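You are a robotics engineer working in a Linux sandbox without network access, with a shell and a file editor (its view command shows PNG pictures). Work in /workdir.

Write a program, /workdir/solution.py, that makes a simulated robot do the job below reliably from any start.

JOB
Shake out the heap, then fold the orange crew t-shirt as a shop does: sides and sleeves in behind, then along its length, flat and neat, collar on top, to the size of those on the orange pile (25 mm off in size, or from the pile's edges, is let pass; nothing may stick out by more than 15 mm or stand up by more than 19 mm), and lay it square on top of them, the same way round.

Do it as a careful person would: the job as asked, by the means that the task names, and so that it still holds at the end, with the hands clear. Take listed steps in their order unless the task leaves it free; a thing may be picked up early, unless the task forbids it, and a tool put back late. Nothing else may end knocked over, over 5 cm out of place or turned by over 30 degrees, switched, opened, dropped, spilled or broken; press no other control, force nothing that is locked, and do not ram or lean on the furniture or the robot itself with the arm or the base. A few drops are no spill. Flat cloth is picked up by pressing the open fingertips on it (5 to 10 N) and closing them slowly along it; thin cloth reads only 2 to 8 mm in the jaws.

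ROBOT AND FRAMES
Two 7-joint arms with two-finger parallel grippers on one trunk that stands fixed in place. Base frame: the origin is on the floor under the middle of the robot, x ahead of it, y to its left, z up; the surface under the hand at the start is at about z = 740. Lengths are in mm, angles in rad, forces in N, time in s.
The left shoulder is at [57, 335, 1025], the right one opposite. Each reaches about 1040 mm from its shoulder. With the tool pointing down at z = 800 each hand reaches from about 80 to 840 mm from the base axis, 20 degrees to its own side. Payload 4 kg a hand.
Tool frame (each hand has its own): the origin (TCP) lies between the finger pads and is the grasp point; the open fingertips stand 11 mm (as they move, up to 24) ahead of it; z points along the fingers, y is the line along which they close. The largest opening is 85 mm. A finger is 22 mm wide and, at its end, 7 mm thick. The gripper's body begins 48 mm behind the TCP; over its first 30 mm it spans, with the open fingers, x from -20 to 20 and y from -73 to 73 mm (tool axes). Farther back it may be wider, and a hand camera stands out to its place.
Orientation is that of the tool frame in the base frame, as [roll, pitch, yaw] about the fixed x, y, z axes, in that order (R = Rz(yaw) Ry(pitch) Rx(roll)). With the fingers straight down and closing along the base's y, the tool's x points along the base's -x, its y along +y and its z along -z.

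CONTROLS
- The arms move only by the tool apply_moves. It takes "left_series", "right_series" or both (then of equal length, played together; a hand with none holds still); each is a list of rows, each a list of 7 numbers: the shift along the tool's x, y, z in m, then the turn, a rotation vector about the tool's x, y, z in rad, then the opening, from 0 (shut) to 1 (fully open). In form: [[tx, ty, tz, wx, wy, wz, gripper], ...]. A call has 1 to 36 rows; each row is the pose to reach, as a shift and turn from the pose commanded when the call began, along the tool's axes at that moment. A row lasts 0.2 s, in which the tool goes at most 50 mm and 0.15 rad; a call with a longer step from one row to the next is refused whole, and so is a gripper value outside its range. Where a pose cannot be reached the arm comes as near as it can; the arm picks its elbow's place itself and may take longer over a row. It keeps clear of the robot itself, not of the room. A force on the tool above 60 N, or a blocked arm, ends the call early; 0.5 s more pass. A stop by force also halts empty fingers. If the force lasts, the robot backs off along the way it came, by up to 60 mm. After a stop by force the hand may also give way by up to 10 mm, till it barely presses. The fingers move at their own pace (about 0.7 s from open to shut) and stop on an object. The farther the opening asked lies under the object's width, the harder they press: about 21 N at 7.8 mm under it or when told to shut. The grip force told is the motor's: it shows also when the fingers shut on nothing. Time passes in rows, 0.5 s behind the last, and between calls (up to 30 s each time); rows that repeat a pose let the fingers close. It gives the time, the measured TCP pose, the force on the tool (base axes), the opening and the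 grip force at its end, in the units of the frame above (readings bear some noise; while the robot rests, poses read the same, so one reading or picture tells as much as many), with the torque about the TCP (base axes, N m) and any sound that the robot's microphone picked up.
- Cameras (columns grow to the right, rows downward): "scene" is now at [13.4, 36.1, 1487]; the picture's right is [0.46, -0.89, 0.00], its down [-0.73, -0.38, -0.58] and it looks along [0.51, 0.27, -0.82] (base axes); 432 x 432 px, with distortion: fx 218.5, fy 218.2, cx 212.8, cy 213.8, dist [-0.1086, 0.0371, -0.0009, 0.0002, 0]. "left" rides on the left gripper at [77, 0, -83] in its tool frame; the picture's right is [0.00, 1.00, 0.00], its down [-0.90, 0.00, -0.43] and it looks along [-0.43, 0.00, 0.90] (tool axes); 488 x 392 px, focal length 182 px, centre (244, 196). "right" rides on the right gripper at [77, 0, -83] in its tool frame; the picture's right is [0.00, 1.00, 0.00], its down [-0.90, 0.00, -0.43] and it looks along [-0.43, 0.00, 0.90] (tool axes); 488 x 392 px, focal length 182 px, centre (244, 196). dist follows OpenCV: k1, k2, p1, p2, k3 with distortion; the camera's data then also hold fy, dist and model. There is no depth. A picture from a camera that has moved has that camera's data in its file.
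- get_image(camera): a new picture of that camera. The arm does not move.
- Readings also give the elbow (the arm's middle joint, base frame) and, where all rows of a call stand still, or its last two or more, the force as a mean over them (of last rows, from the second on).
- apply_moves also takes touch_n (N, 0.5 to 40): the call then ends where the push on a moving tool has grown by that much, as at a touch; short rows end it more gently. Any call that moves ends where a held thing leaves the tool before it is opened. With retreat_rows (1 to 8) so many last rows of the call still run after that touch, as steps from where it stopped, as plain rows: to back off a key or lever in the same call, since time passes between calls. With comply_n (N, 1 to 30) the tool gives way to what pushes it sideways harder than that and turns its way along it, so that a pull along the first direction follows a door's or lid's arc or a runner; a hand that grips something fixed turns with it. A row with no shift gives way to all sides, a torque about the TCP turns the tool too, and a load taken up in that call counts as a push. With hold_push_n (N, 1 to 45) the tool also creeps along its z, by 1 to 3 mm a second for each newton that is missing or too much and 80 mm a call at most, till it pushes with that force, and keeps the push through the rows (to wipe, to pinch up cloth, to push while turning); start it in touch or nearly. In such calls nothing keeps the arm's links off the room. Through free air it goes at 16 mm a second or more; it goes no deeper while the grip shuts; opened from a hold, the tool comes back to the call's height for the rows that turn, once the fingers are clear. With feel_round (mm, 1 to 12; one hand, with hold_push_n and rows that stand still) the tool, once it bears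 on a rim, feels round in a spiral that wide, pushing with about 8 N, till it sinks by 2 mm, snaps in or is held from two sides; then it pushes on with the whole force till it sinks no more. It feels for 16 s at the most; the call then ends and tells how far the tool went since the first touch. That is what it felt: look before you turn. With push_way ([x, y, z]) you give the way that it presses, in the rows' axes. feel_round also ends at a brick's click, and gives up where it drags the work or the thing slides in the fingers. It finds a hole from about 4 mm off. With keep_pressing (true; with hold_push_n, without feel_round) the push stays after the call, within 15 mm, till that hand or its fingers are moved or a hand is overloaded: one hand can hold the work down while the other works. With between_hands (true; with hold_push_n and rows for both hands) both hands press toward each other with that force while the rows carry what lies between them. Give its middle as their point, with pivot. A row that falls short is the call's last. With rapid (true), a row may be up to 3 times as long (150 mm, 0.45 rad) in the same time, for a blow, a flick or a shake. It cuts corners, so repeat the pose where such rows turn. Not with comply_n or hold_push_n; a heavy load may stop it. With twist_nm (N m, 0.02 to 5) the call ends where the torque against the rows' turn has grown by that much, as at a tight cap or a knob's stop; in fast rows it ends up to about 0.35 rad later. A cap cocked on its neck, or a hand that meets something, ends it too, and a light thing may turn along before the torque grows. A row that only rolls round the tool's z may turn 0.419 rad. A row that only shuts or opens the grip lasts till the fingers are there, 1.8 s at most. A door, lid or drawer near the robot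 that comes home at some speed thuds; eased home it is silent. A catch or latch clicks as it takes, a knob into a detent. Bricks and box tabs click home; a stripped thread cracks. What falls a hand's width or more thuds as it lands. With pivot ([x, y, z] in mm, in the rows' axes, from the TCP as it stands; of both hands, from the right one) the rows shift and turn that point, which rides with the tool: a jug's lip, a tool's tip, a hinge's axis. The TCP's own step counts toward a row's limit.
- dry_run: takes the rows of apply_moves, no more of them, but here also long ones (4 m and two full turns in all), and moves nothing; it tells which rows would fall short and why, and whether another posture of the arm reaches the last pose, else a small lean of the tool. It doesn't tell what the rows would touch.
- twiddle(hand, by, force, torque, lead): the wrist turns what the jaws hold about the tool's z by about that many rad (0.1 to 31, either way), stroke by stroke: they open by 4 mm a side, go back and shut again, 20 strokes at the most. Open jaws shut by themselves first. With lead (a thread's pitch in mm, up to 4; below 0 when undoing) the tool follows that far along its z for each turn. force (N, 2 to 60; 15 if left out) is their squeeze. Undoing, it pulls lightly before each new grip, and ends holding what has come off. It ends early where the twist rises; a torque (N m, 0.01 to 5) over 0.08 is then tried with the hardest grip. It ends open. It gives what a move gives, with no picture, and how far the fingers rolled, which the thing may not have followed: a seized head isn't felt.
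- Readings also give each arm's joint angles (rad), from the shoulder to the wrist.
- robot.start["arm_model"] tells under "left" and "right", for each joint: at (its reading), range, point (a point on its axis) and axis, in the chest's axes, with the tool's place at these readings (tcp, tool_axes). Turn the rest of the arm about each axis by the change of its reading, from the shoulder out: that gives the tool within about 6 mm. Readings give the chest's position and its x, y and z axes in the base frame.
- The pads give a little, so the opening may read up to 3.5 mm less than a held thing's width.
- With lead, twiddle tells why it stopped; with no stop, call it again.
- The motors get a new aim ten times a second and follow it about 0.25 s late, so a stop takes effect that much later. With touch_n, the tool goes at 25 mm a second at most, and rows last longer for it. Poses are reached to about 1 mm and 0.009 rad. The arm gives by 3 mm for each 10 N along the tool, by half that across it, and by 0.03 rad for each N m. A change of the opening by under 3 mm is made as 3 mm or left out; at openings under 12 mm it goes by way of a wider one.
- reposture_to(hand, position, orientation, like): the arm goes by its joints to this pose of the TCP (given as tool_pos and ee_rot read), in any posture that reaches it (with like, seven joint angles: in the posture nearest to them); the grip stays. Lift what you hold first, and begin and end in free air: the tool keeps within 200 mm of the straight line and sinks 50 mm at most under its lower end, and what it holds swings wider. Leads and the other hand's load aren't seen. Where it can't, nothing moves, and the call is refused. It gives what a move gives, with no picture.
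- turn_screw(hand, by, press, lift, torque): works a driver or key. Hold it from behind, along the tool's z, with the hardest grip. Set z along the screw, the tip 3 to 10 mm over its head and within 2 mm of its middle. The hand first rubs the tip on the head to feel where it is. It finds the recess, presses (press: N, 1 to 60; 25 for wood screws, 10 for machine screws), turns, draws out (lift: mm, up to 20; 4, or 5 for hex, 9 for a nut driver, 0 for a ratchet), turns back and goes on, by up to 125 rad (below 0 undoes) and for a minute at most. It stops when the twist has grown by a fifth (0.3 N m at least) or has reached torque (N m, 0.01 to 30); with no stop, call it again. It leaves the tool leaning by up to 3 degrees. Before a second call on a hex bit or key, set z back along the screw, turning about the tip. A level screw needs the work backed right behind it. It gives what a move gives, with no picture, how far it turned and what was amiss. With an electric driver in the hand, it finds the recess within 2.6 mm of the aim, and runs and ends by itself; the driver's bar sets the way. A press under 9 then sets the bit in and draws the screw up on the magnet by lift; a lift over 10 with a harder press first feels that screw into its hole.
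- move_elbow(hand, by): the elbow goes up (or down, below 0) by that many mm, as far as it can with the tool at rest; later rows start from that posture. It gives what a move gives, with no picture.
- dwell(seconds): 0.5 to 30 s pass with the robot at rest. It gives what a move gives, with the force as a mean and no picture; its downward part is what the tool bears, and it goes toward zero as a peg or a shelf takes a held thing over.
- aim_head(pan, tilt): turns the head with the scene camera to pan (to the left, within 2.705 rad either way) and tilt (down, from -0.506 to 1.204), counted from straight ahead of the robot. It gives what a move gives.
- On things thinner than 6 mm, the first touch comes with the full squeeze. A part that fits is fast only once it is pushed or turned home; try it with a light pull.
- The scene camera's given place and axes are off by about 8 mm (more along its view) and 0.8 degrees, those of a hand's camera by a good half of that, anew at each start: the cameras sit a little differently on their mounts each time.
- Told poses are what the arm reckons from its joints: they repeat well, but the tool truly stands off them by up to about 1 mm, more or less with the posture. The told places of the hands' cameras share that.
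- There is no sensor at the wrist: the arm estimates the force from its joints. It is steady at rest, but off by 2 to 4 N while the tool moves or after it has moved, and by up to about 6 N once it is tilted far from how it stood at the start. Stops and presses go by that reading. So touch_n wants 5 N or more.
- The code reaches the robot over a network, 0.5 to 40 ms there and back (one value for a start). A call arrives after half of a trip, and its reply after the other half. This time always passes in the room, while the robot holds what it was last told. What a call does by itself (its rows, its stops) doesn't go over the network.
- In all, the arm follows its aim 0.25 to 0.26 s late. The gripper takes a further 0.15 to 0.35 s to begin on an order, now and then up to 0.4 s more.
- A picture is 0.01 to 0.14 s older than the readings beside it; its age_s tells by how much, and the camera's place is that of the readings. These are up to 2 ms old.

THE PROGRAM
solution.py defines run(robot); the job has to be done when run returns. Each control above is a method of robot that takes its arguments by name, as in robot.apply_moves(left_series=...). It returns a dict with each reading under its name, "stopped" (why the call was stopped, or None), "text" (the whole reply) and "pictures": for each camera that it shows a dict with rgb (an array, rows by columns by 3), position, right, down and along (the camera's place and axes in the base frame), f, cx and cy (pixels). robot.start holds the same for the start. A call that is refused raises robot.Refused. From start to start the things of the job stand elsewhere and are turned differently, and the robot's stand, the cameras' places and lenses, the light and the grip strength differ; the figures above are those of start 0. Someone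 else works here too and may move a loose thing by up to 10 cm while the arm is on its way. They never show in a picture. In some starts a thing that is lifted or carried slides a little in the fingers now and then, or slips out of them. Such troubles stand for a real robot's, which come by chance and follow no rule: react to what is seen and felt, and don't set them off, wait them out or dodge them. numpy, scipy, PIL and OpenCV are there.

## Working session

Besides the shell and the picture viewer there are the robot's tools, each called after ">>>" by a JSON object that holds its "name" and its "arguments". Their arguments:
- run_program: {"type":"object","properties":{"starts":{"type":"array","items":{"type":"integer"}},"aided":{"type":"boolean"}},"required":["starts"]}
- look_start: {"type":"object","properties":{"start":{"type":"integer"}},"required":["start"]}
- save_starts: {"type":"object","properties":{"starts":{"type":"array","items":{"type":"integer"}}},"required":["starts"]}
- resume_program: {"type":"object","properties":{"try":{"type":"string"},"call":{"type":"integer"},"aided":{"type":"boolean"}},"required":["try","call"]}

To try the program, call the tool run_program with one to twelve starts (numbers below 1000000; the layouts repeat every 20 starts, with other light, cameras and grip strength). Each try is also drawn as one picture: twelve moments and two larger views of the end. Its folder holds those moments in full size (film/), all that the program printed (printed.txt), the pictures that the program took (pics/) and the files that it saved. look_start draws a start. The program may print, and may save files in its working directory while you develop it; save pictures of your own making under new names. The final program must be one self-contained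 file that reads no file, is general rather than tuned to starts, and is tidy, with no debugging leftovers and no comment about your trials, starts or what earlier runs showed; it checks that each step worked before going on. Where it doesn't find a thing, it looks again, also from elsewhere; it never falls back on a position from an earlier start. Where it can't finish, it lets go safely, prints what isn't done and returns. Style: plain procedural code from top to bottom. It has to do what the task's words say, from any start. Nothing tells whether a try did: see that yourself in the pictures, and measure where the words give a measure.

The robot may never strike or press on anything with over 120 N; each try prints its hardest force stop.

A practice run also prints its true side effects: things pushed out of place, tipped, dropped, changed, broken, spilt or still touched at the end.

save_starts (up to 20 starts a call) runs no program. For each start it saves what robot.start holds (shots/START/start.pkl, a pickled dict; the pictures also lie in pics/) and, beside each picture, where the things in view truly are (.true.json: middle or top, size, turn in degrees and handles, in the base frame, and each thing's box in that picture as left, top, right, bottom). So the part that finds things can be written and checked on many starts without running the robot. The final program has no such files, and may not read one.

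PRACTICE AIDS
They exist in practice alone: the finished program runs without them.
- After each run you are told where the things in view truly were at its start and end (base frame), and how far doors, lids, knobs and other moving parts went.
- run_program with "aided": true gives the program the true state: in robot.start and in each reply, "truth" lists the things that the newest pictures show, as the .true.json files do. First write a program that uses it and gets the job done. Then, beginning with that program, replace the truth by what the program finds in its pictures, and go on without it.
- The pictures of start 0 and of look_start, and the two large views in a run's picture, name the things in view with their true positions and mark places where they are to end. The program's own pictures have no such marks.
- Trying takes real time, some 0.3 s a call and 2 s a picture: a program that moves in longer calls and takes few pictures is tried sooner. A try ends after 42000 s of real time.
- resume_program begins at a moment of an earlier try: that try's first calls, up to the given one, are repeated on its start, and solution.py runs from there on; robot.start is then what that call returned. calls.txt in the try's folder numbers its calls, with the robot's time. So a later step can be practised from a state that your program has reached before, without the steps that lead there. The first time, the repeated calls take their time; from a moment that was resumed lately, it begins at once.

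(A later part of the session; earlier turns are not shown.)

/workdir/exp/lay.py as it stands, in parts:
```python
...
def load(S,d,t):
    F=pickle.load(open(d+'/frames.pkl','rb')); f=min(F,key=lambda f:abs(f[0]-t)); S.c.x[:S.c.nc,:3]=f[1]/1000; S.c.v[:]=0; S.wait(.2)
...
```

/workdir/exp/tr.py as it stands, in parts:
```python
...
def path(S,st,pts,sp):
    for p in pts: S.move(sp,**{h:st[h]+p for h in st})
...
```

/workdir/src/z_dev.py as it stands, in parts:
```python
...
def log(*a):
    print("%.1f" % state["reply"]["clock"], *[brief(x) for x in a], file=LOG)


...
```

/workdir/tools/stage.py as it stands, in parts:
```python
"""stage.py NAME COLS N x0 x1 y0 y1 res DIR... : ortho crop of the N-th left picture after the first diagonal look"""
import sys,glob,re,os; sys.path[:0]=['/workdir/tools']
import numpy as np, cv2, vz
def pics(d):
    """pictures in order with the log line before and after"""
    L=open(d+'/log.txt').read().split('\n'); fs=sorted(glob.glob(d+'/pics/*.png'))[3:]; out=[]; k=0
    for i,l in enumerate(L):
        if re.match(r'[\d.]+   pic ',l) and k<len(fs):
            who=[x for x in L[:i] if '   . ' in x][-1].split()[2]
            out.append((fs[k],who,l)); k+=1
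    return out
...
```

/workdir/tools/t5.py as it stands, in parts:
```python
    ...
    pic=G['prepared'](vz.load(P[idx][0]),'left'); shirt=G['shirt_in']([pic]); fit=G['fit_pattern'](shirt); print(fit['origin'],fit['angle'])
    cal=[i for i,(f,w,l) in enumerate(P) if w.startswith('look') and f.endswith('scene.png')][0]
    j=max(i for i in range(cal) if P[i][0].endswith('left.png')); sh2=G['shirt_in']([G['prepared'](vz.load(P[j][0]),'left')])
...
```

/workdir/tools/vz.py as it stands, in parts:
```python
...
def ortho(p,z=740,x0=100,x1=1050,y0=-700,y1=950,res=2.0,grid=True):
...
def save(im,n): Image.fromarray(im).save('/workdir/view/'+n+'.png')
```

View /workdir/view/s1.png

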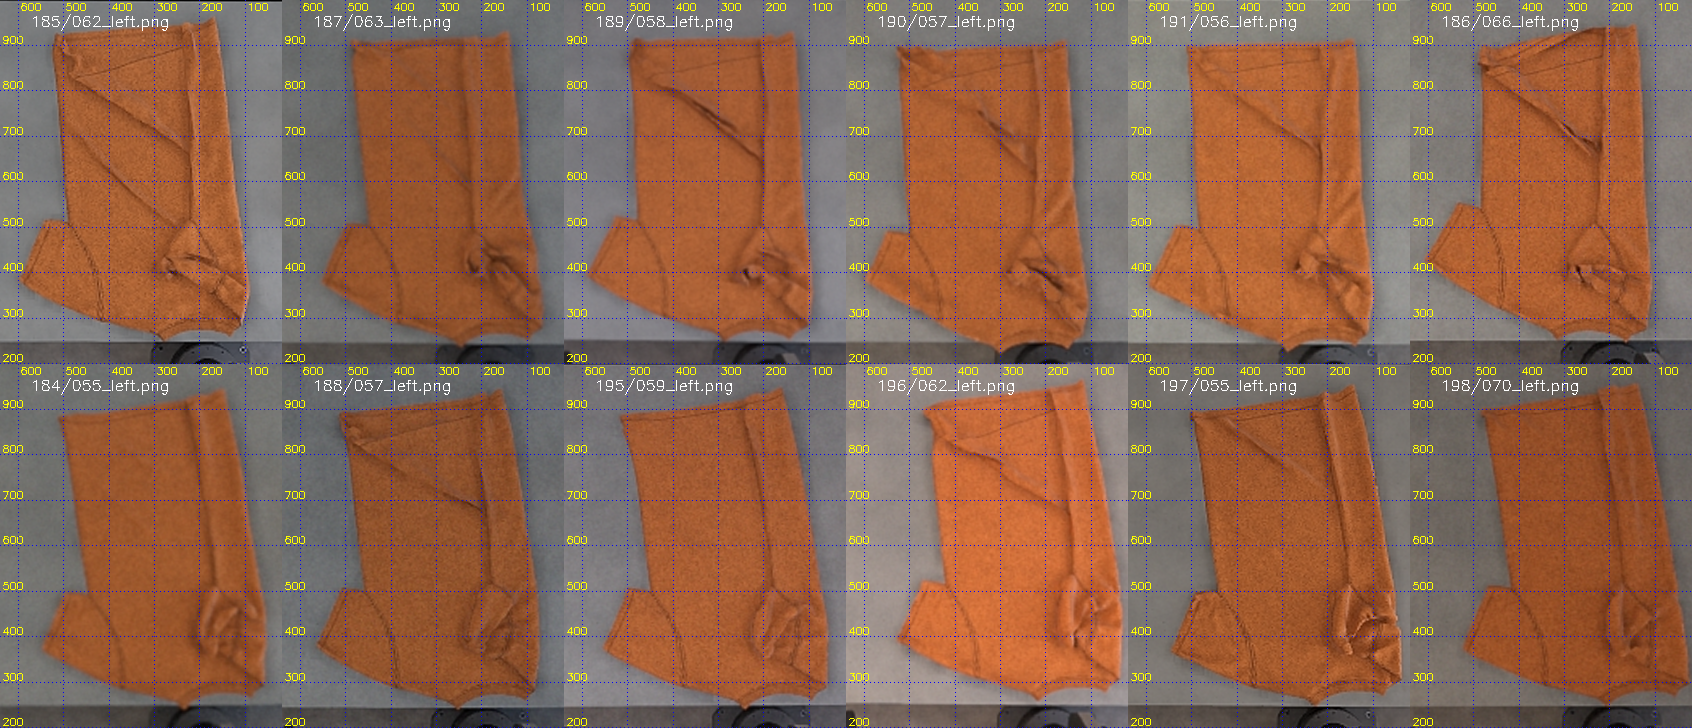

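View /workdir/view/s2.png

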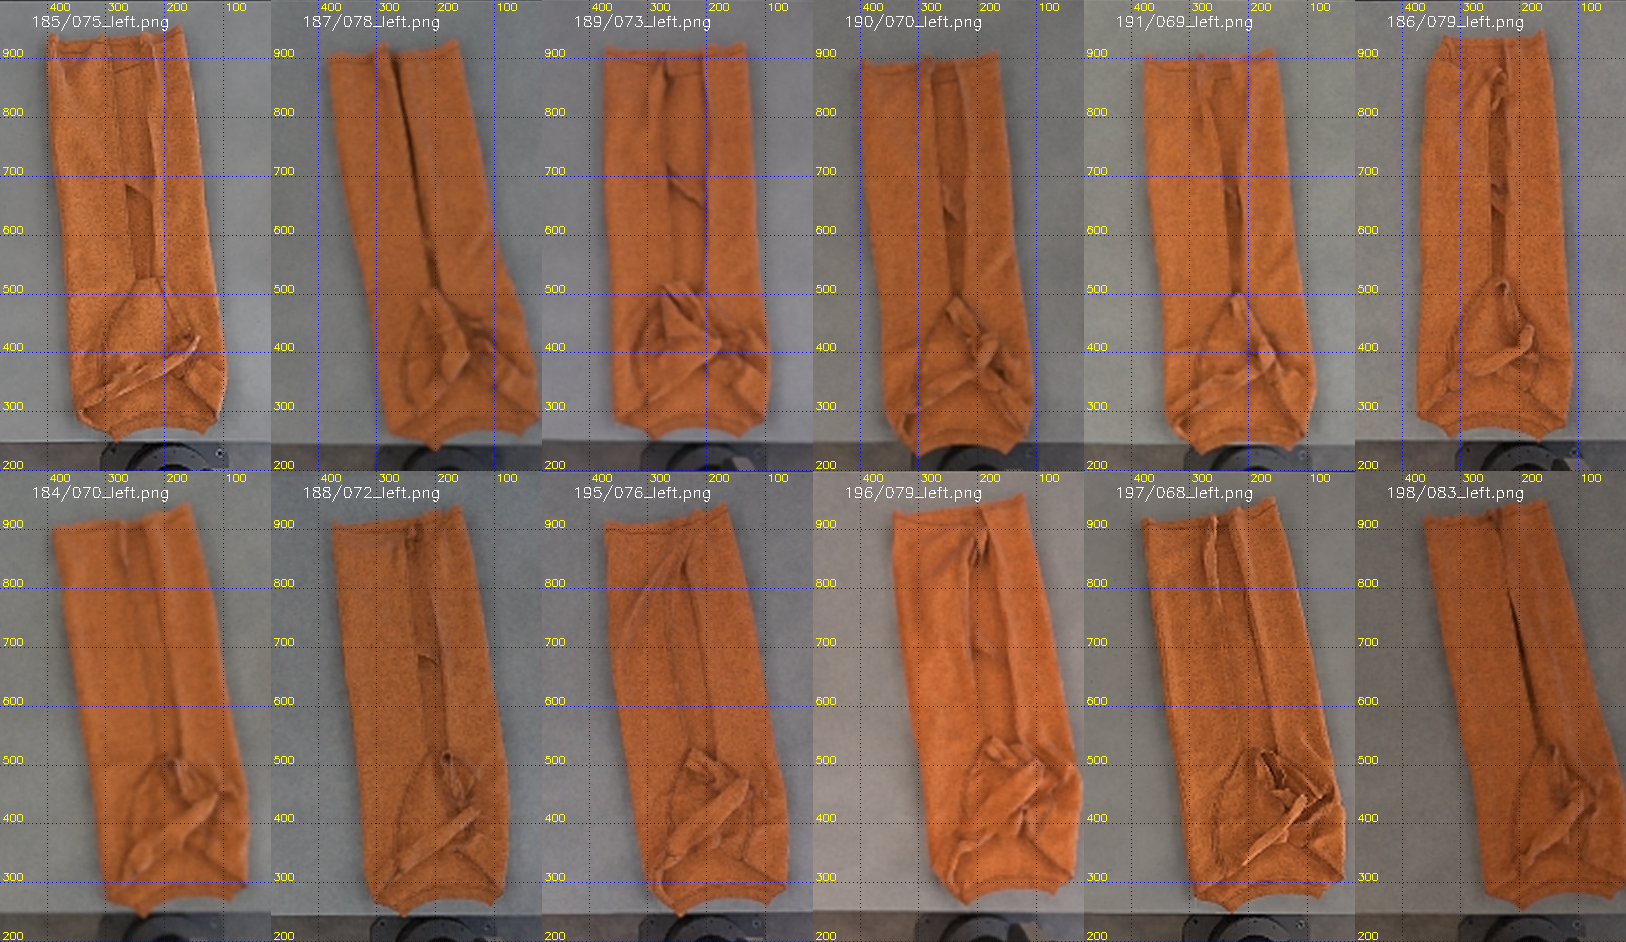

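```bash
cd /workdir && cat > tools/lenfold.py <<'E'
"""lenfold.py NAME IDX DIRS: scene picture (ortho) during the length fold"""
import sys,re,os; sys.path[:0]=['/workdir/tools']
import numpy as np, cv2, vz
from stage import pics
ims=[]; idx=int(sys.argv[2])
for d in sys.argv[3:]:
    L=open(d+'/log.txt').read().split('\n')
    t=[float(l.split()[0]) for l in L if ' strip ' in l]
    if len(t)<2: continue
    f=[f for f,w,l in pics(d) if f.endswith('scene.png') and t[0]<float(l.split()[0])<t[1]]
    f=f[idx]; p=vz.load(f)
    im=cv2.resize(p['rgb'][235:425,130:300],None,fx=2,fy=2,interpolation=cv2.INTER_CUBIC) if os.environ.get('RAW') else vz.ortho(p,760,200,1000 if idx==0 else 700,0,460,1.4,True).copy()
    cv2.putText(im,f.split('start')[-1].replace('/pics',''),(30,26),0,.5,(255,255,255)); ims.append(im)
c=int(os.environ.get('N',6))
while len(ims)%c: ims.append(ims[0]*0)
vz.save(np.vstack([np.hstack(ims[i:i+c]) for i in range(0,len(ims),c)]),sys.argv[1])
E
N=5 python3 tools/lenfold.py l1 1 runs/016_start{187,188,191,195,197,185,189,190,184,198}; N=5 RAW=1 python3 tools/lenfold.py l2 1 runs/016_start{187,188,191,195,197,185,189,190,184,198}; for n in 188 191 189 190 197; do echo == $n; sed -n '/ hem /,/ strip /p' runs/016_start$n/log.txt | cut -c1-280 | head -16; done
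```

```text
== 188
99.6 hem 3.37 [-111,117] 339
99.6 pinch {left=[895,351] right=[922,177]} 76 0
104.0   . press_and_shut<pinch 9 | l [892,354,763] F[0, 2, -1] w75.2 lag4 q[-0.1, 1.3, -0.3, 0.5, 0.2, 0.9, -0.0] | r [911,169,761] F[1, 2, 4] w76.4 lag1 q[0.5, 1.6, -0.2, 0.3, -0.1, 0.2, 0.2]  t5290
106.2   . press_and_shut<pinch 2 | l [889,354,768] F[0, 2, 4] w2.7 lag5 q[-0.1, 1.3, -0.3, 0.5, 0.2, 0.9, -0.0] | r [904,166,764] F[0, 1, 5] w6.3 lag3 q[0.5, 1.5, -0.2, 0.4, -0.1, 0.1, 0.2]  t5418
108.3   . press_and_shut<pinch 4 | l [889,354,793] F[1, 3, 1] w2.3 lag4 q[-0.1, 1.3, -0.3, 0.5, 0.2, 1.0, -0.0] | r [905,165,788] F[-1, 1, 1] w6.3 lag1 q[0.5, 1.5, -0.2, 0.5, -0.1, 0.1, 0.2]  t5534
108.3   pic scene
108.3 follow [-1.39,1.99,0.19] 81 89 89
112.3   . swing_over<fold_over 10 | l [295,278,804] F[0, 1, 0] w2.3 lag4 q[-1.0, 0.9, -1.1, 2.3, 0.6, 0.6, 1.7] | r [313,88,804] F[0, 2, 1] w6.1 lag2 q[0.2, 0.9, -0.9, 1.8, 0.4, 0.6, 1.3]  t5750
112.3   pic scene
112.3 follow [-1.80,0.66,-0.09] 29 37 89
112.3 short {left=3.97 right=-0.27} 0.00 [3.81,3.65,3.64,4.66,4.45,3.85,3.22,2.10,1.09,-1.11]
113.0   . fold_over<fold_length 1 | l [295,278,797] F[0, 2, 0] w2.3 lag4 q[-1.0, 0.9, -1.0, 2.3, 0.6, 0.6, 1.6] | r [312,88,797] F[1, 1, 2] w6.1 lag2 q[0.2, 1.0, -0.9, 1.8, 0.4, 0.6, 1.3]  t5792
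114.8   . let_go<fold_over 4 | l [257,274,897] F[0, 2, -1] w24.4 lag4 q[-1.3, 0.7, -1.5, 2.3, 0.3, 0.9, 1.7] | r [275,83,897] F[0, 0, 1] w23.9 lag2 q[0.2, 0.7, -1.0, 1.8, 0.3, 0.7, 1.3]  t5881
118.1   . picture_from_above<find_pile 11 | l [481,660,1151] F[1, 2, 2] w84.8 lag1 q[-0.8, 0.4, -0.2, 1.1, 0.1, 1.4, -0.1] | r [579,-195,1136] F[0, 1, 1] w84.8 lag2 q[0.2, 0.4, -0.1, 1.0, 0.1, 1.6, -0.3]  t5901
118.1   pic right
118.1 pile {origin=[675,-195] angle=0.17 size=[343,265] top=779}
== 191
93.9 hem 7.21 [-105,121] 345
93.9 pinch {left=[888,353] right=[899,177]} 76 0
97.7   . press_and_shut<pinch 9 | l [883,355,761] F[1, 2, 5] w75.2 lag1 q[-0.0, 1.3, 0.2, 0.5, -0.4, 0.9, 0.2] | r [890,170,761] F[-4, -1, -1] w75.2 lag1 q[0.4, 1.5, -0.4, 0.5, 0.6, 0.2, -0.2]  t4870
99.4   . press_and_shut<pinch 2 | l [879,354,768] F[0, 2, 2] w2.3 lag1 q[-0.0, 1.3, 0.2, 0.6, -0.4, 0.9, 0.2] | r [884,165,765] F[-2, -2, 0] w15.6 lag4 q[0.4, 1.5, -0.4, 0.5, 0.6, 0.1, -0.3]  t4955
101.1   . press_and_shut<pinch 4 | l [879,356,790] F[-1, 2, 0] w2.3 lag2 q[-0.0, 1.3, 0.2, 0.6, -0.4, 1.0, 0.2] | r [884,166,787] F[-2, 0, -2] w4.8 lag1 q[0.4, 1.4, -0.3, 0.6, 0.6, 0.2, -0.3]  t5069
101.1   pic scene
101.1 follow [1.39,3.68,-0.04] 72 90 90
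104.7   . swing_over<fold_over 11 | l [273,309,802] F[1, 2, 0] w2.3 lag1 q[-0.9, 0.7, -0.7, 2.3, 0.2, 0.6, 2.3] | r [295,117,803] F[0, 2, 0] w4.8 lag1 q[0.2, 1.1, -1.1, 1.8, 0.8, 0.6, 0.8]  t5324
104.7   pic scene
104.7 follow [-5.50,1.68,0.03] 22 43 90
104.7 short {left=10 right=7.29} 0.00 [12,10,7.89,7.07,6.62,5.68,5.82,6.28,6.82,8]
107.0   . swing_over<fold_over 8 | l [255,308,802] F[2, 0, 1] w2.3 lag1 q[-0.9, 0.7, -0.7, 2.4, 0.2, 0.5, 2.3] | r [281,116,803] F[-1, 1, -1] w4.8 lag1 q[0.2, 1.0, -1.1, 1.8, 0.8, 0.6, 0.8]  t5507
107.0   pic scene
107.0 follow [-12,0.94,0.05] 17 39 90
107.0 short {left=2.43 right=3.92} 0.00 [3.35,2.38,1.83,2.12,1.77,1.41,0.95,2.12,3.48,4.93]
107.8   . fold_over<fold_length 1 | l [256,308,794] F[0, 1, 1] w2.3 lag1 q[-0.9, 0.7, -0.7, 2.4, 0.2, 0.5, 2.3] | r [281,116,795] F[-1, 2, 0] w4.8 lag2 q[0.2, 1.1, -1.1, 1.8, 0.8, 0.6, 0.8]  t5563
== 189
98.7 hem 5.59 [-128,115] 323
98.7 pinch {left=[900,344] right=[907,161]} 76 0
102.5   . press_and_shut<pinch 9 | l [893,346,761] F[0, 4, 1] w78.0 lag1 q[-0.0, 1.3, 0.2, 0.6, -0.4, 0.9, 0.2] | r [895,156,761] F[-2, 2, 1] w76.3 lag3 q[0.4, 1.5, -0.3, 0.5, 0.4, 0.2, -0.2]  t5084
105.4   . press_and_shut<pinch 2 | l [890,345,767] F[-2, 2, 5] w3.1 lag2 q[-0.0, 1.3, 0.2, 0.6, -0.4, 0.9, 0.2] | r [890,152,764] F[-2, 3, 3] w4.8 lag4 q[0.4, 1.5, -0.3, 0.6, 0.4, 0.1, -0.2]  t5272
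106.7   . press_and_shut<pinch 4 | l [889,346,788] F[-1, 1, 1] w3.1 lag3 q[-0.0, 1.3, 0.2, 0.6, -0.4, 0.9, 0.2] | r [888,152,786] F[-2, 4, 0] w4.8 lag3 q[0.4, 1.4, -0.3, 0.6, 0.4, 0.2, -0.2]  t5346
106.7   pic scene
106.7 follow [-2.32,0.91,0.03] 84 93 93
109.9   . swing_over<fold_over 10 | l [322,326,801] F[0, 0, 2] w3.1 lag3 q[-1.0, 0.8, -0.9, 2.2, 0.4, 0.7, 2.0] | r [339,127,805] F[-2, -2, 0] w4.3 lag4 q[0.2, 1.1, -1.1, 1.7, 0.7, 0.7, 1.0]  t5579
109.9   pic scene
109.9 follow [-9,-1.33,0.32] 34 49 93
109.9 short {left=-4.58 right=1.68} 0.00 [-2.85,-4.47,-6.36,-7.68,-6.93,-5.75,-4.51,-2.40,nan,nan]
110.7   . fold_over<fold_length 1 | l [321,326,795] F[0, 1, 1] w3.1 lag3 q[-1.0, 0.8, -0.9, 2.2, 0.4, 0.7, 2.0] | r [340,128,798] F[-2, -1, 1] w4.3 lag4 q[0.2, 1.1, -1.1, 1.7, 0.7, 0.7, 1.0]  t5626
112.5   . let_go<fold_over 4 | l [283,324,894] F[-2, 0, 0] w24.0 lag3 q[-1.2, 0.6, -1.2, 2.2, 0.2, 0.9, 2.1] | r [302,124,898] F[-2, -2, -1] w24.5 lag3 q[0.2, 0.9, -1.2, 1.7, 0.6, 0.8, 0.9]  t5710
115.9   . picture_from_above<find_pile 11 | l [481,661,1150] F[0, 0, 1] w85.2 lag1 q[-0.5, 0.4, 0.3, 1.1, -0.1, 1.4, 0.1] | r [515,-312,1137] F[-1, -1, 0] w85.2 lag2 q[-0.5, 0.3, -0.8, 1.3, 0.3, 1.5, -0.3]  t5735
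115.9   pic right
115.9 pile {origin=[610,-313] angle=0.03 size=[353,274] top=779}
== 190
91.9 hem 3.37 [-110,126] 335
91.9 pinch {left=[876,371] right=[890,195]} 76 0
96.7   . press_and_shut<pinch 9 | l [869,371,762] F[0, 3, 4] w75.6 lag3 q[-0.0, 1.3, 0.3, 0.6, -0.5, 1.0, 0.2] | r [880,191,762] F[-1, 0, 2] w76.0 lag4 q[0.4, 1.6, -0.5, 0.4, 0.7, 0.2, -0.3]  t5155
98.6   . press_and_shut<pinch 2 | l [866,370,768] F[0, 2, 4] w3.1 lag4 q[-0.0, 1.3, 0.3, 0.6, -0.5, 1.0, 0.2] | r [873,187,766] F[-1, 1, 5] w5.7 lag6 q[0.4, 1.5, -0.4, 0.5, 0.7, 0.1, -0.4]  t5280
100.7   . press_and_shut<pinch 4 | l [866,370,792] F[-1, 1, 0] w2.3 lag4 q[-0.0, 1.3, 0.3, 0.6, -0.5, 1.0, 0.2] | r [874,186,787] F[0, 1, 0] w4.4 lag3 q[0.4, 1.5, -0.5, 0.6, 0.8, 0.2, -0.4]  t5411
100.7   pic scene
100.7 follow [1.05,0.90,0.57] 73 91 91
104.6   . swing_over<fold_over 10 | l [280,323,802] F[1, -1, 1] w2.3 lag2 q[-1.0, 0.8, -0.9, 2.3, 0.4, 0.6, 2.0] | r [302,132,803] F[0, 2, 0] w4.0 lag1 q[0.2, 1.1, -1.2, 1.7, 0.9, 0.7, 0.8]  t5712
104.6   pic scene
104.6 follow [-1.62,-2.31,0.27] 25 45 91
104.6 short {left=1.16 right=3.26} 0.00 [0.75,1.44,1.06,0.13,-1.03,-1.23,-0.93,0.68,4.69,nan]
105.4   . fold_over<fold_length 1 | l [279,324,796] F[1, 0, 2] w2.3 lag3 q[-1.0, 0.8, -0.9, 2.3, 0.4, 0.6, 2.0] | r [301,132,796] F[-2, 1, 0] w4.0 lag1 q[0.2, 1.1, -1.2, 1.7, 0.9, 0.7, 0.8]  t5763
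107.1   . let_go<fold_over 4 | l [242,321,896] F[1, 1, -1] w24.4 lag2 q[-1.4, 0.6, -1.3, 2.3, 0.2, 0.9, 2.2] | r [263,128,895] F[-1, 1, 1] w23.9 lag1 q[0.2, 1.0, -1.3, 1.8, 0.8, 0.9, 0.7]  t5847
110.4   . picture_from_above<find_pile 11 | l [480,660,1150] F[0, 0, 0] w84.8 lag1 q[-0.5, 0.4, 0.2, 1.1, -0.1, 1.4, 0.1] | r [447,-182,1136] F[0, 0, -2] w85.3 lag1 q[-0.4, 0.3, -1.0, 1.4, 0.3, 1.5, -0.6]  t5861
110.4   pic right
110.4 pile {origin=[540,-182] angle=-0.23 size=[355,274] top=779}
== 197
92.3 hem -1.50 [-115,122] 327
92.3 pinch {left=[904,352] right=[933,177]} 76 0
96.4   . press_and_shut<pinch 9 | l [897,356,761] F[-3, 0, 3] w76.3 lag3 q[-0.1, 1.4, -0.4, 0.5, 0.3, 0.9, -0.0] | r [923,166,761] F[-3, 3, 1] w76.0 lag4 q[0.5, 1.7, -0.6, 0.0, 0.5, 0.3, 0.1]  t4828
99.2   . press_and_shut<pinch 2 | l [895,354,769] F[-1, 0, 2] w3.6 lag4 q[-0.2, 1.3, -0.4, 0.5, 0.3, 0.9, -0.0] | r [916,165,765] F[-4, 4, 3] w5.6 lag4 q[0.4, 1.6, -0.5, 0.3, 0.6, 0.2, -0.1] stopped in row 2 (left hand): the held thing left the tool; the commanded pose is now the
99.9   . press_and_shut<pinch 1 | l [895,354,769] F[-2, 0, 5] w3.6 lag3 q[-0.1, 1.3, -0.4, 0.5, 0.3, 0.9, -0.0] | r [918,166,764] F[-6, 2, 5] w5.6 lag4 q[0.4, 1.7, -0.6, 0.2, 0.5, 0.2, -0.1]  t5037
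101.2   . press_and_shut<pinch 4 | l [894,354,790] F[2, 0, 1] w3.6 lag1 q[-0.1, 1.3, -0.4, 0.5, 0.3, 0.9, -0.0] | r [918,166,786] F[-2, 4, 0] w5.3 lag1 q[0.4, 1.6, -0.5, 0.3, 0.6, 0.2, -0.1]  t5131
101.2   pic scene
101.2 follow [-1.21,1.46,0.38] 84 96 96
104.5   . swing_over<fold_over 10 | l [307,257,802] F[0, -5, 1] w3.6 lag2 q[-0.9, 0.9, -1.1, 2.3, 0.7, 0.6, 1.5] | r [343,67,803] F[0, 4, 2] w5.3 lag1 q[0.0, 1.1, -1.1, 1.7, 0.8, 0.8, 1.1]  t5370
104.5   pic scene
104.5 follow [-9,-2.78,-0.34] 35 42 96
104.5 short {left=-16 right=-31} 0.00 [-13,-16,-19,-22,-22,-24,-27,-30,-31,-31]
107.7   . swing_over<fold_over 12 | l [337,262,803] F[1, -4, 1] w3.2 lag1 q[-0.9, 0.9, -1.1, 2.2, 0.6, 0.7, 1.6] | r [402,77,803] F[-1, 1, 2] w5.3 lag1 q[0.0, 1.2, -1.2, 1.5, 0.8, 0.9, 1.2]  t5609
107.7   pic scene
107.7 follow [-10,-0.61,-0.38] 42 53 96
107.7 short {left=-10 right=-18} 0.00 [-11,-9,-10,-11,-11,-12,-13,-15,nan,nan]
```

View /workdir/view/l1.png

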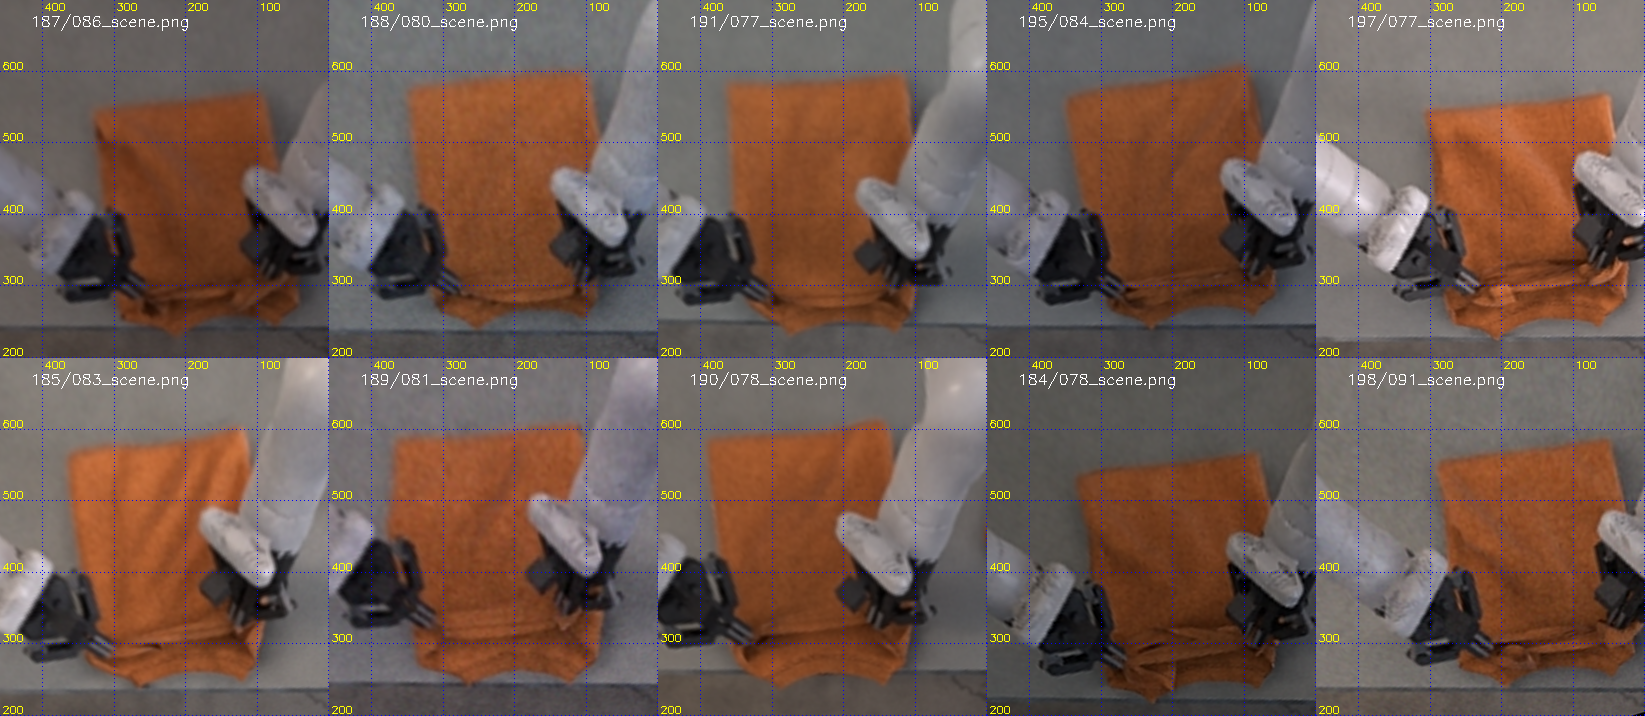

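```bash
cd /workdir; wc -l src/*.py; cat src/a_head.py src/b_motion.py
```

```text
  136 src/a_head.py
  129 src/b_motion.py
  200 src/c_vision.py
  140 src/d_fit.py
  257 src/e_steps.py
  230 src/f_fold.py
  108 src/g_run.py
   77 src/z_dev.py
 1277 total
"""Shake out the heaped t-shirt, fold it as a shop does and lay it on the pile."""

import re

import cv2
import numpy as np
from scipy.ndimage import gaussian_filter1d
from scipy.spatial import cKDTree
from scipy.spatial.transform import Rotation

HANDS = ("left", "right")
OTHER = {"left": "right", "right": "left"}
SIDE = {"left": 1.0, "right": -1.0}
SHOULDER = {"left": np.array([57.0, 335.0, 1025.0]), "right": np.array([57.0, -335.0, 1025.0])}
HAND_LENGTH = 310.0  # from the wrist to the tool's origin
CAMERA_ON_HAND = np.array([77.0, 0.0, -83.0])
JAWS = 85.0
TABLE = 740.0
TABLE_EDGE = 245.0
UP = np.array([0.0, 0.0, 1.0])

state = {}  # the robot, its last reply, each hand's commanded pose, and the pile


class Setback(Exception):
    """A step did not work, so that the shirt has to be looked at afresh."""


class DeadEnd(Exception):
    """The job cannot be finished."""


# ---------------------------------------------------------------- geometry

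def unit(vector):
    vector = np.asarray(vector, float)
    return vector / max(np.linalg.norm(vector), 1e-9)


def heading(angle):
    return np.array([np.cos(angle), np.sin(angle)])


def angle_of(vector):
    return float(np.arctan2(vector[1], vector[0]))


def wrapped(angle):
    return (angle + np.pi) % (2 * np.pi) - np.pi


def distance(a, b):
    return float(np.linalg.norm(np.subtract(a, b)))


def at_height(spots, z):
    spots = np.asarray(spots, float)[..., :2]
    return np.concatenate([spots, np.full(spots.shape[:-1] + (1,), z)], -1)


def turned(points, angle):
    c, s = np.cos(angle), np.sin(angle)
    return np.asarray(points, float) @ np.array([[c, s], [-s, c]])


def placed(frame, points):
    """Table places of points given in a flat frame."""
    return turned(points, frame["angle"]) + frame["origin"]


def mirrored(point, line):
    along = unit(line[1] - line[0])
    return 2 * (line[0] + (point - line[0]) @ along * along) - point


def unplaced(frame, points):
    return turned(np.asarray(points, float) - frame["origin"], -frame["angle"])


def rotation(vector):
    return Rotation.from_rotvec(vector).as_matrix()


def turn_between(first, second):
    return Rotation.from_matrix(first.T @ second).as_rotvec()


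def azimuth(hand, point):
    return angle_of(np.asarray(point[:2]) - SHOULDER[hand][:2])


def pointing(yaw, lean=0.0, toward=None):
    """Fingers down with the tool's x at yaw, then leant toward a bearing (by default the yaw)."""
    toward = yaw if toward is None else toward
    upright = rotation(yaw * UP) @ np.diag([1.0, -1.0, -1.0])
    return rotation(lean * np.array([np.sin(toward), -np.cos(toward), 0.0])) @ upright


def tilt_and_yaw(axes):
    """An orientation as the turn that leans it from upright, and its yaw."""
    tilt = unit(np.cross(axes[:, 2], UP)) * np.arccos(np.clip(-axes[2, 2], -1, 1))
    return tilt, angle_of((rotation(-tilt) @ axes)[:, 0])


def wrist_span(hand, point, axes):
    return distance(point - HAND_LENGTH * axes[:, 2], SHOULDER[hand])


def in_air(hand, point, yaw=None):
    """A pose in free air, leaning away from the shoulder as far as the reach asks."""
    point, away = np.asarray(point, float), azimuth(hand, point)
    choices = [pointing(away if yaw is None else yaw, lean, away) for lean in np.arange(0, 1.56, 0.03)]
    return {"at": point, "axes": min(choices, key=lambda axes: max(wrist_span(hand, point, axes), 630.0))}


def tips_ahead(width):
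    """How far the fingertips stand ahead of the tool's origin at an opening."""
    return 11 + 55 * (np.sqrt(1 - (0.652 - (JAWS - width) / 114) ** 2) - 0.758)


def table_axes(hand, spot, yaw=None, least=0.0):
    """An orientation with both fingertips level that reaches the spot, its yaw near the one asked."""
    away = azimuth(hand, spot)
    off = 0.0 if yaw is None else wrapped(2 * (yaw - away)) / 2
    choices = [pointing(away + share * off, lean) for share in np.linspace(1, 0, 11) for lean in np.arange(least, 1.07, 0.02)]
    return min(choices, key=lambda axes: max(wrist_span(hand, tips_on(spot, TABLE, axes)["at"], axes), 712.0))


def within_reach(hand, spots, reach=975.0):
    spots = np.asarray(spots)
    return (np.linalg.norm(spots - SHOULDER[hand][:2], axis=-1) < reach) & (spots[..., 0] > TABLE_EDGE + 5)


def tips_on(spot, z, axes, width=5.0):
    """The pose in which the lowest edge of the fingertips is at height z over the spot."""
    return {"at": at_height(spot, z + 11 * abs(axes[2, 0])) - tips_ahead(width) * axes[:, 2], "axes": axes}


# ---------------------------------------------------------------- motion

def measured(hand):
    reply = state["reply"]
    return {"at": np.array(reply[hand + "_tool_pos"], float),
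            "axes": Rotation.from_euler("xyz", reply[hand + "_ee_rot"]).as_matrix()}


def lag(hand, pose):
    """How far the hand is from a pose, in mm; a radian counts as 150 mm."""
    now = measured(hand)
    return max(distance(now["at"], pose["at"]), 150 * np.linalg.norm(turn_between(now["axes"], pose["axes"])))


def note(reply):
    """Keep a reply; a hand that is not where it was sent goes on from where it is."""
    state["reply"] = reply
    for hand in HANDS:
        if lag(hand, state[hand]) > 8:
            state[hand].update(measured(hand))


def waypoints(legs, speed):
    """Cut legs into rows. A leg names, for either hand, a new place, axes or opening."""
    hands = [hand for hand in HANDS if any(hand in leg for leg in legs)]
    rows = {hand: [dict(state[hand])] for hand in hands}
    for leg in legs:
        starts = {hand: rows[hand][-1] for hand in hands}
        ends = {hand: {**starts[hand], **leg.get(hand, {})} for hand in hands}
        turns = {hand: turn_between(starts[hand]["axes"], ends[hand]["axes"]) for hand in hands}
        way = max(distance(starts[hand]["at"], ends[hand]["at"]) for hand in hands)
        turn = max(np.linalg.norm(turns[hand]) for hand in hands)
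        count = int(np.ceil(max(leg.get("rows", 1), way / (0.2 * leg.get("speed", speed)), turn / 0.3)))
        for hand in hands:
            start, end = starts[hand], ends[hand]
            rows[hand] += [{"at": start["at"] + share * (end["at"] - start["at"]),
                            "axes": start["axes"] @ rotation(share * turns[hand]),
                            "open": start["open"] + share * (end["open"] - start["open"])}
                           for share in np.arange(1, count + 1) / count]
    return {hand: rows[hand][1:] for hand in hands}


def send(rows, **options):
    """Send one call's rows; gives the reason why it was stopped, if it was."""
    series = {}
    for hand, poses in rows.items():
        at, axes = state[hand]["at"], state[hand]["axes"]
        series[hand + "_series"] = [[*(axes.T @ (pose["at"] - at) / 1000).tolist(),
                                     *turn_between(axes, pose["axes"]).tolist(),
                                     float(np.clip(pose["open"] / JAWS, 0, 1))] for pose in poses]
    try:
        reply = state["robot"].apply_moves(**series, **options)
    except state["robot"].Refused as refusal:
        log("REFUSED", refusal)  # DEV
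        raise Setback("a move was refused: %s" % refusal) from None
    for hand, poses in rows.items():
        state[hand] = dict(poses[-1])
    note(reply)
    trace(rows, reply)  # DEV
    if reply["stopped"] or not options.get("rapid"):
        for hand in rows:
            state[hand].update(measured(hand))
    return reply["stopped"]


def play(rows):
    """Run one call's rows. Where some of the cloth leaves the fingers but they still hold, go on."""
    keeping = [hand for hand in HANDS if holds(hand) and (hand not in rows or rows[hand][-1]["open"] == 0)]
    for _ in range(3):
        stopped = send(rows, rapid=True)
        if not stopped:
            return
        row = re.search(r"row (\d+).*left the tool", stopped)
        if not row or not all(holds(hand) for hand in keeping):
            break
        legs = [dict(zip(rows, poses)) for poses in zip(*rows.values())]
        rows = waypoints(legs[min(int(row[1]), len(legs)) - 1:], 650.0)
    raise Setback("a move was stopped: %s" % stopped)


def move(*legs, speed=450.0):
    """Run legs in calls of a few seconds each, and make sure that the hands arrive."""
    rows = waypoints(legs, speed)
    count = len(next(iter(rows.values())))
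    for part in np.array_split(np.arange(count), int(np.ceil(count / 15))):
        play({hand: [poses[row] for row in part] for hand, poses in rows.items()})
        goals = {hand: poses[part[-1]] for hand, poses in rows.items()}
        if max(lag(hand, goals[hand]) for hand in goals) > 10:
            play({hand: poses[:36] for hand, poses in waypoints([goals, {}], 250.0).items()})
        if max(lag(hand, goals[hand]) for hand in goals) > 40:
            raise Setback("a hand could not get to its place")


def repose(hand, pose):
    """Take the arm to a pose by its joints, with the elbow up and the wrist untwisted."""
    easy = [-SIDE[hand] * azimuth(hand, pose["at"]), 0.3, 0.0, 1.3, 0.0, 1.1, 0.0]
    try:
        note(state["robot"].reposture_to(hand=hand, position=pose["at"].tolist(), like=easy,
                                         orientation=Rotation.from_matrix(pose["axes"]).as_euler("xyz").tolist()))
    except state["robot"].Refused as refusal:  # DEV
        log("REFUSED", refusal)  # DEV
    except state["robot"].Refused:
        pass
    state[hand].update(measured(hand))
    log("repose", hand, state["reply"][hand + "_joint angles"], state[hand]["at"])  # DEV


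def untwist(hand):
    """Bring back an arm that has wound itself toward the end of a joint's range."""
    joints = state["reply"][hand + "_joint angles"]
    if abs(joints[2]) > 1.3 or abs(joints[4]) > 1.7:
        repose(hand, state[hand])


def shifted(hands, shift):
    return {hand: {"at": state[hand]["at"] + shift} for hand in hands}


def holds(hand):
    return state[hand]["open"] == 0 and state["reply"][hand + "_gripper_width"] > 1.0


def carry(hands, *legs, speed=450.0):
    """Move, and make sure that these hands still hold the cloth."""
    move(*legs, speed=speed)
    if not all(holds(hand) for hand in hands):
        raise Setback("the cloth slipped from the fingers")
```

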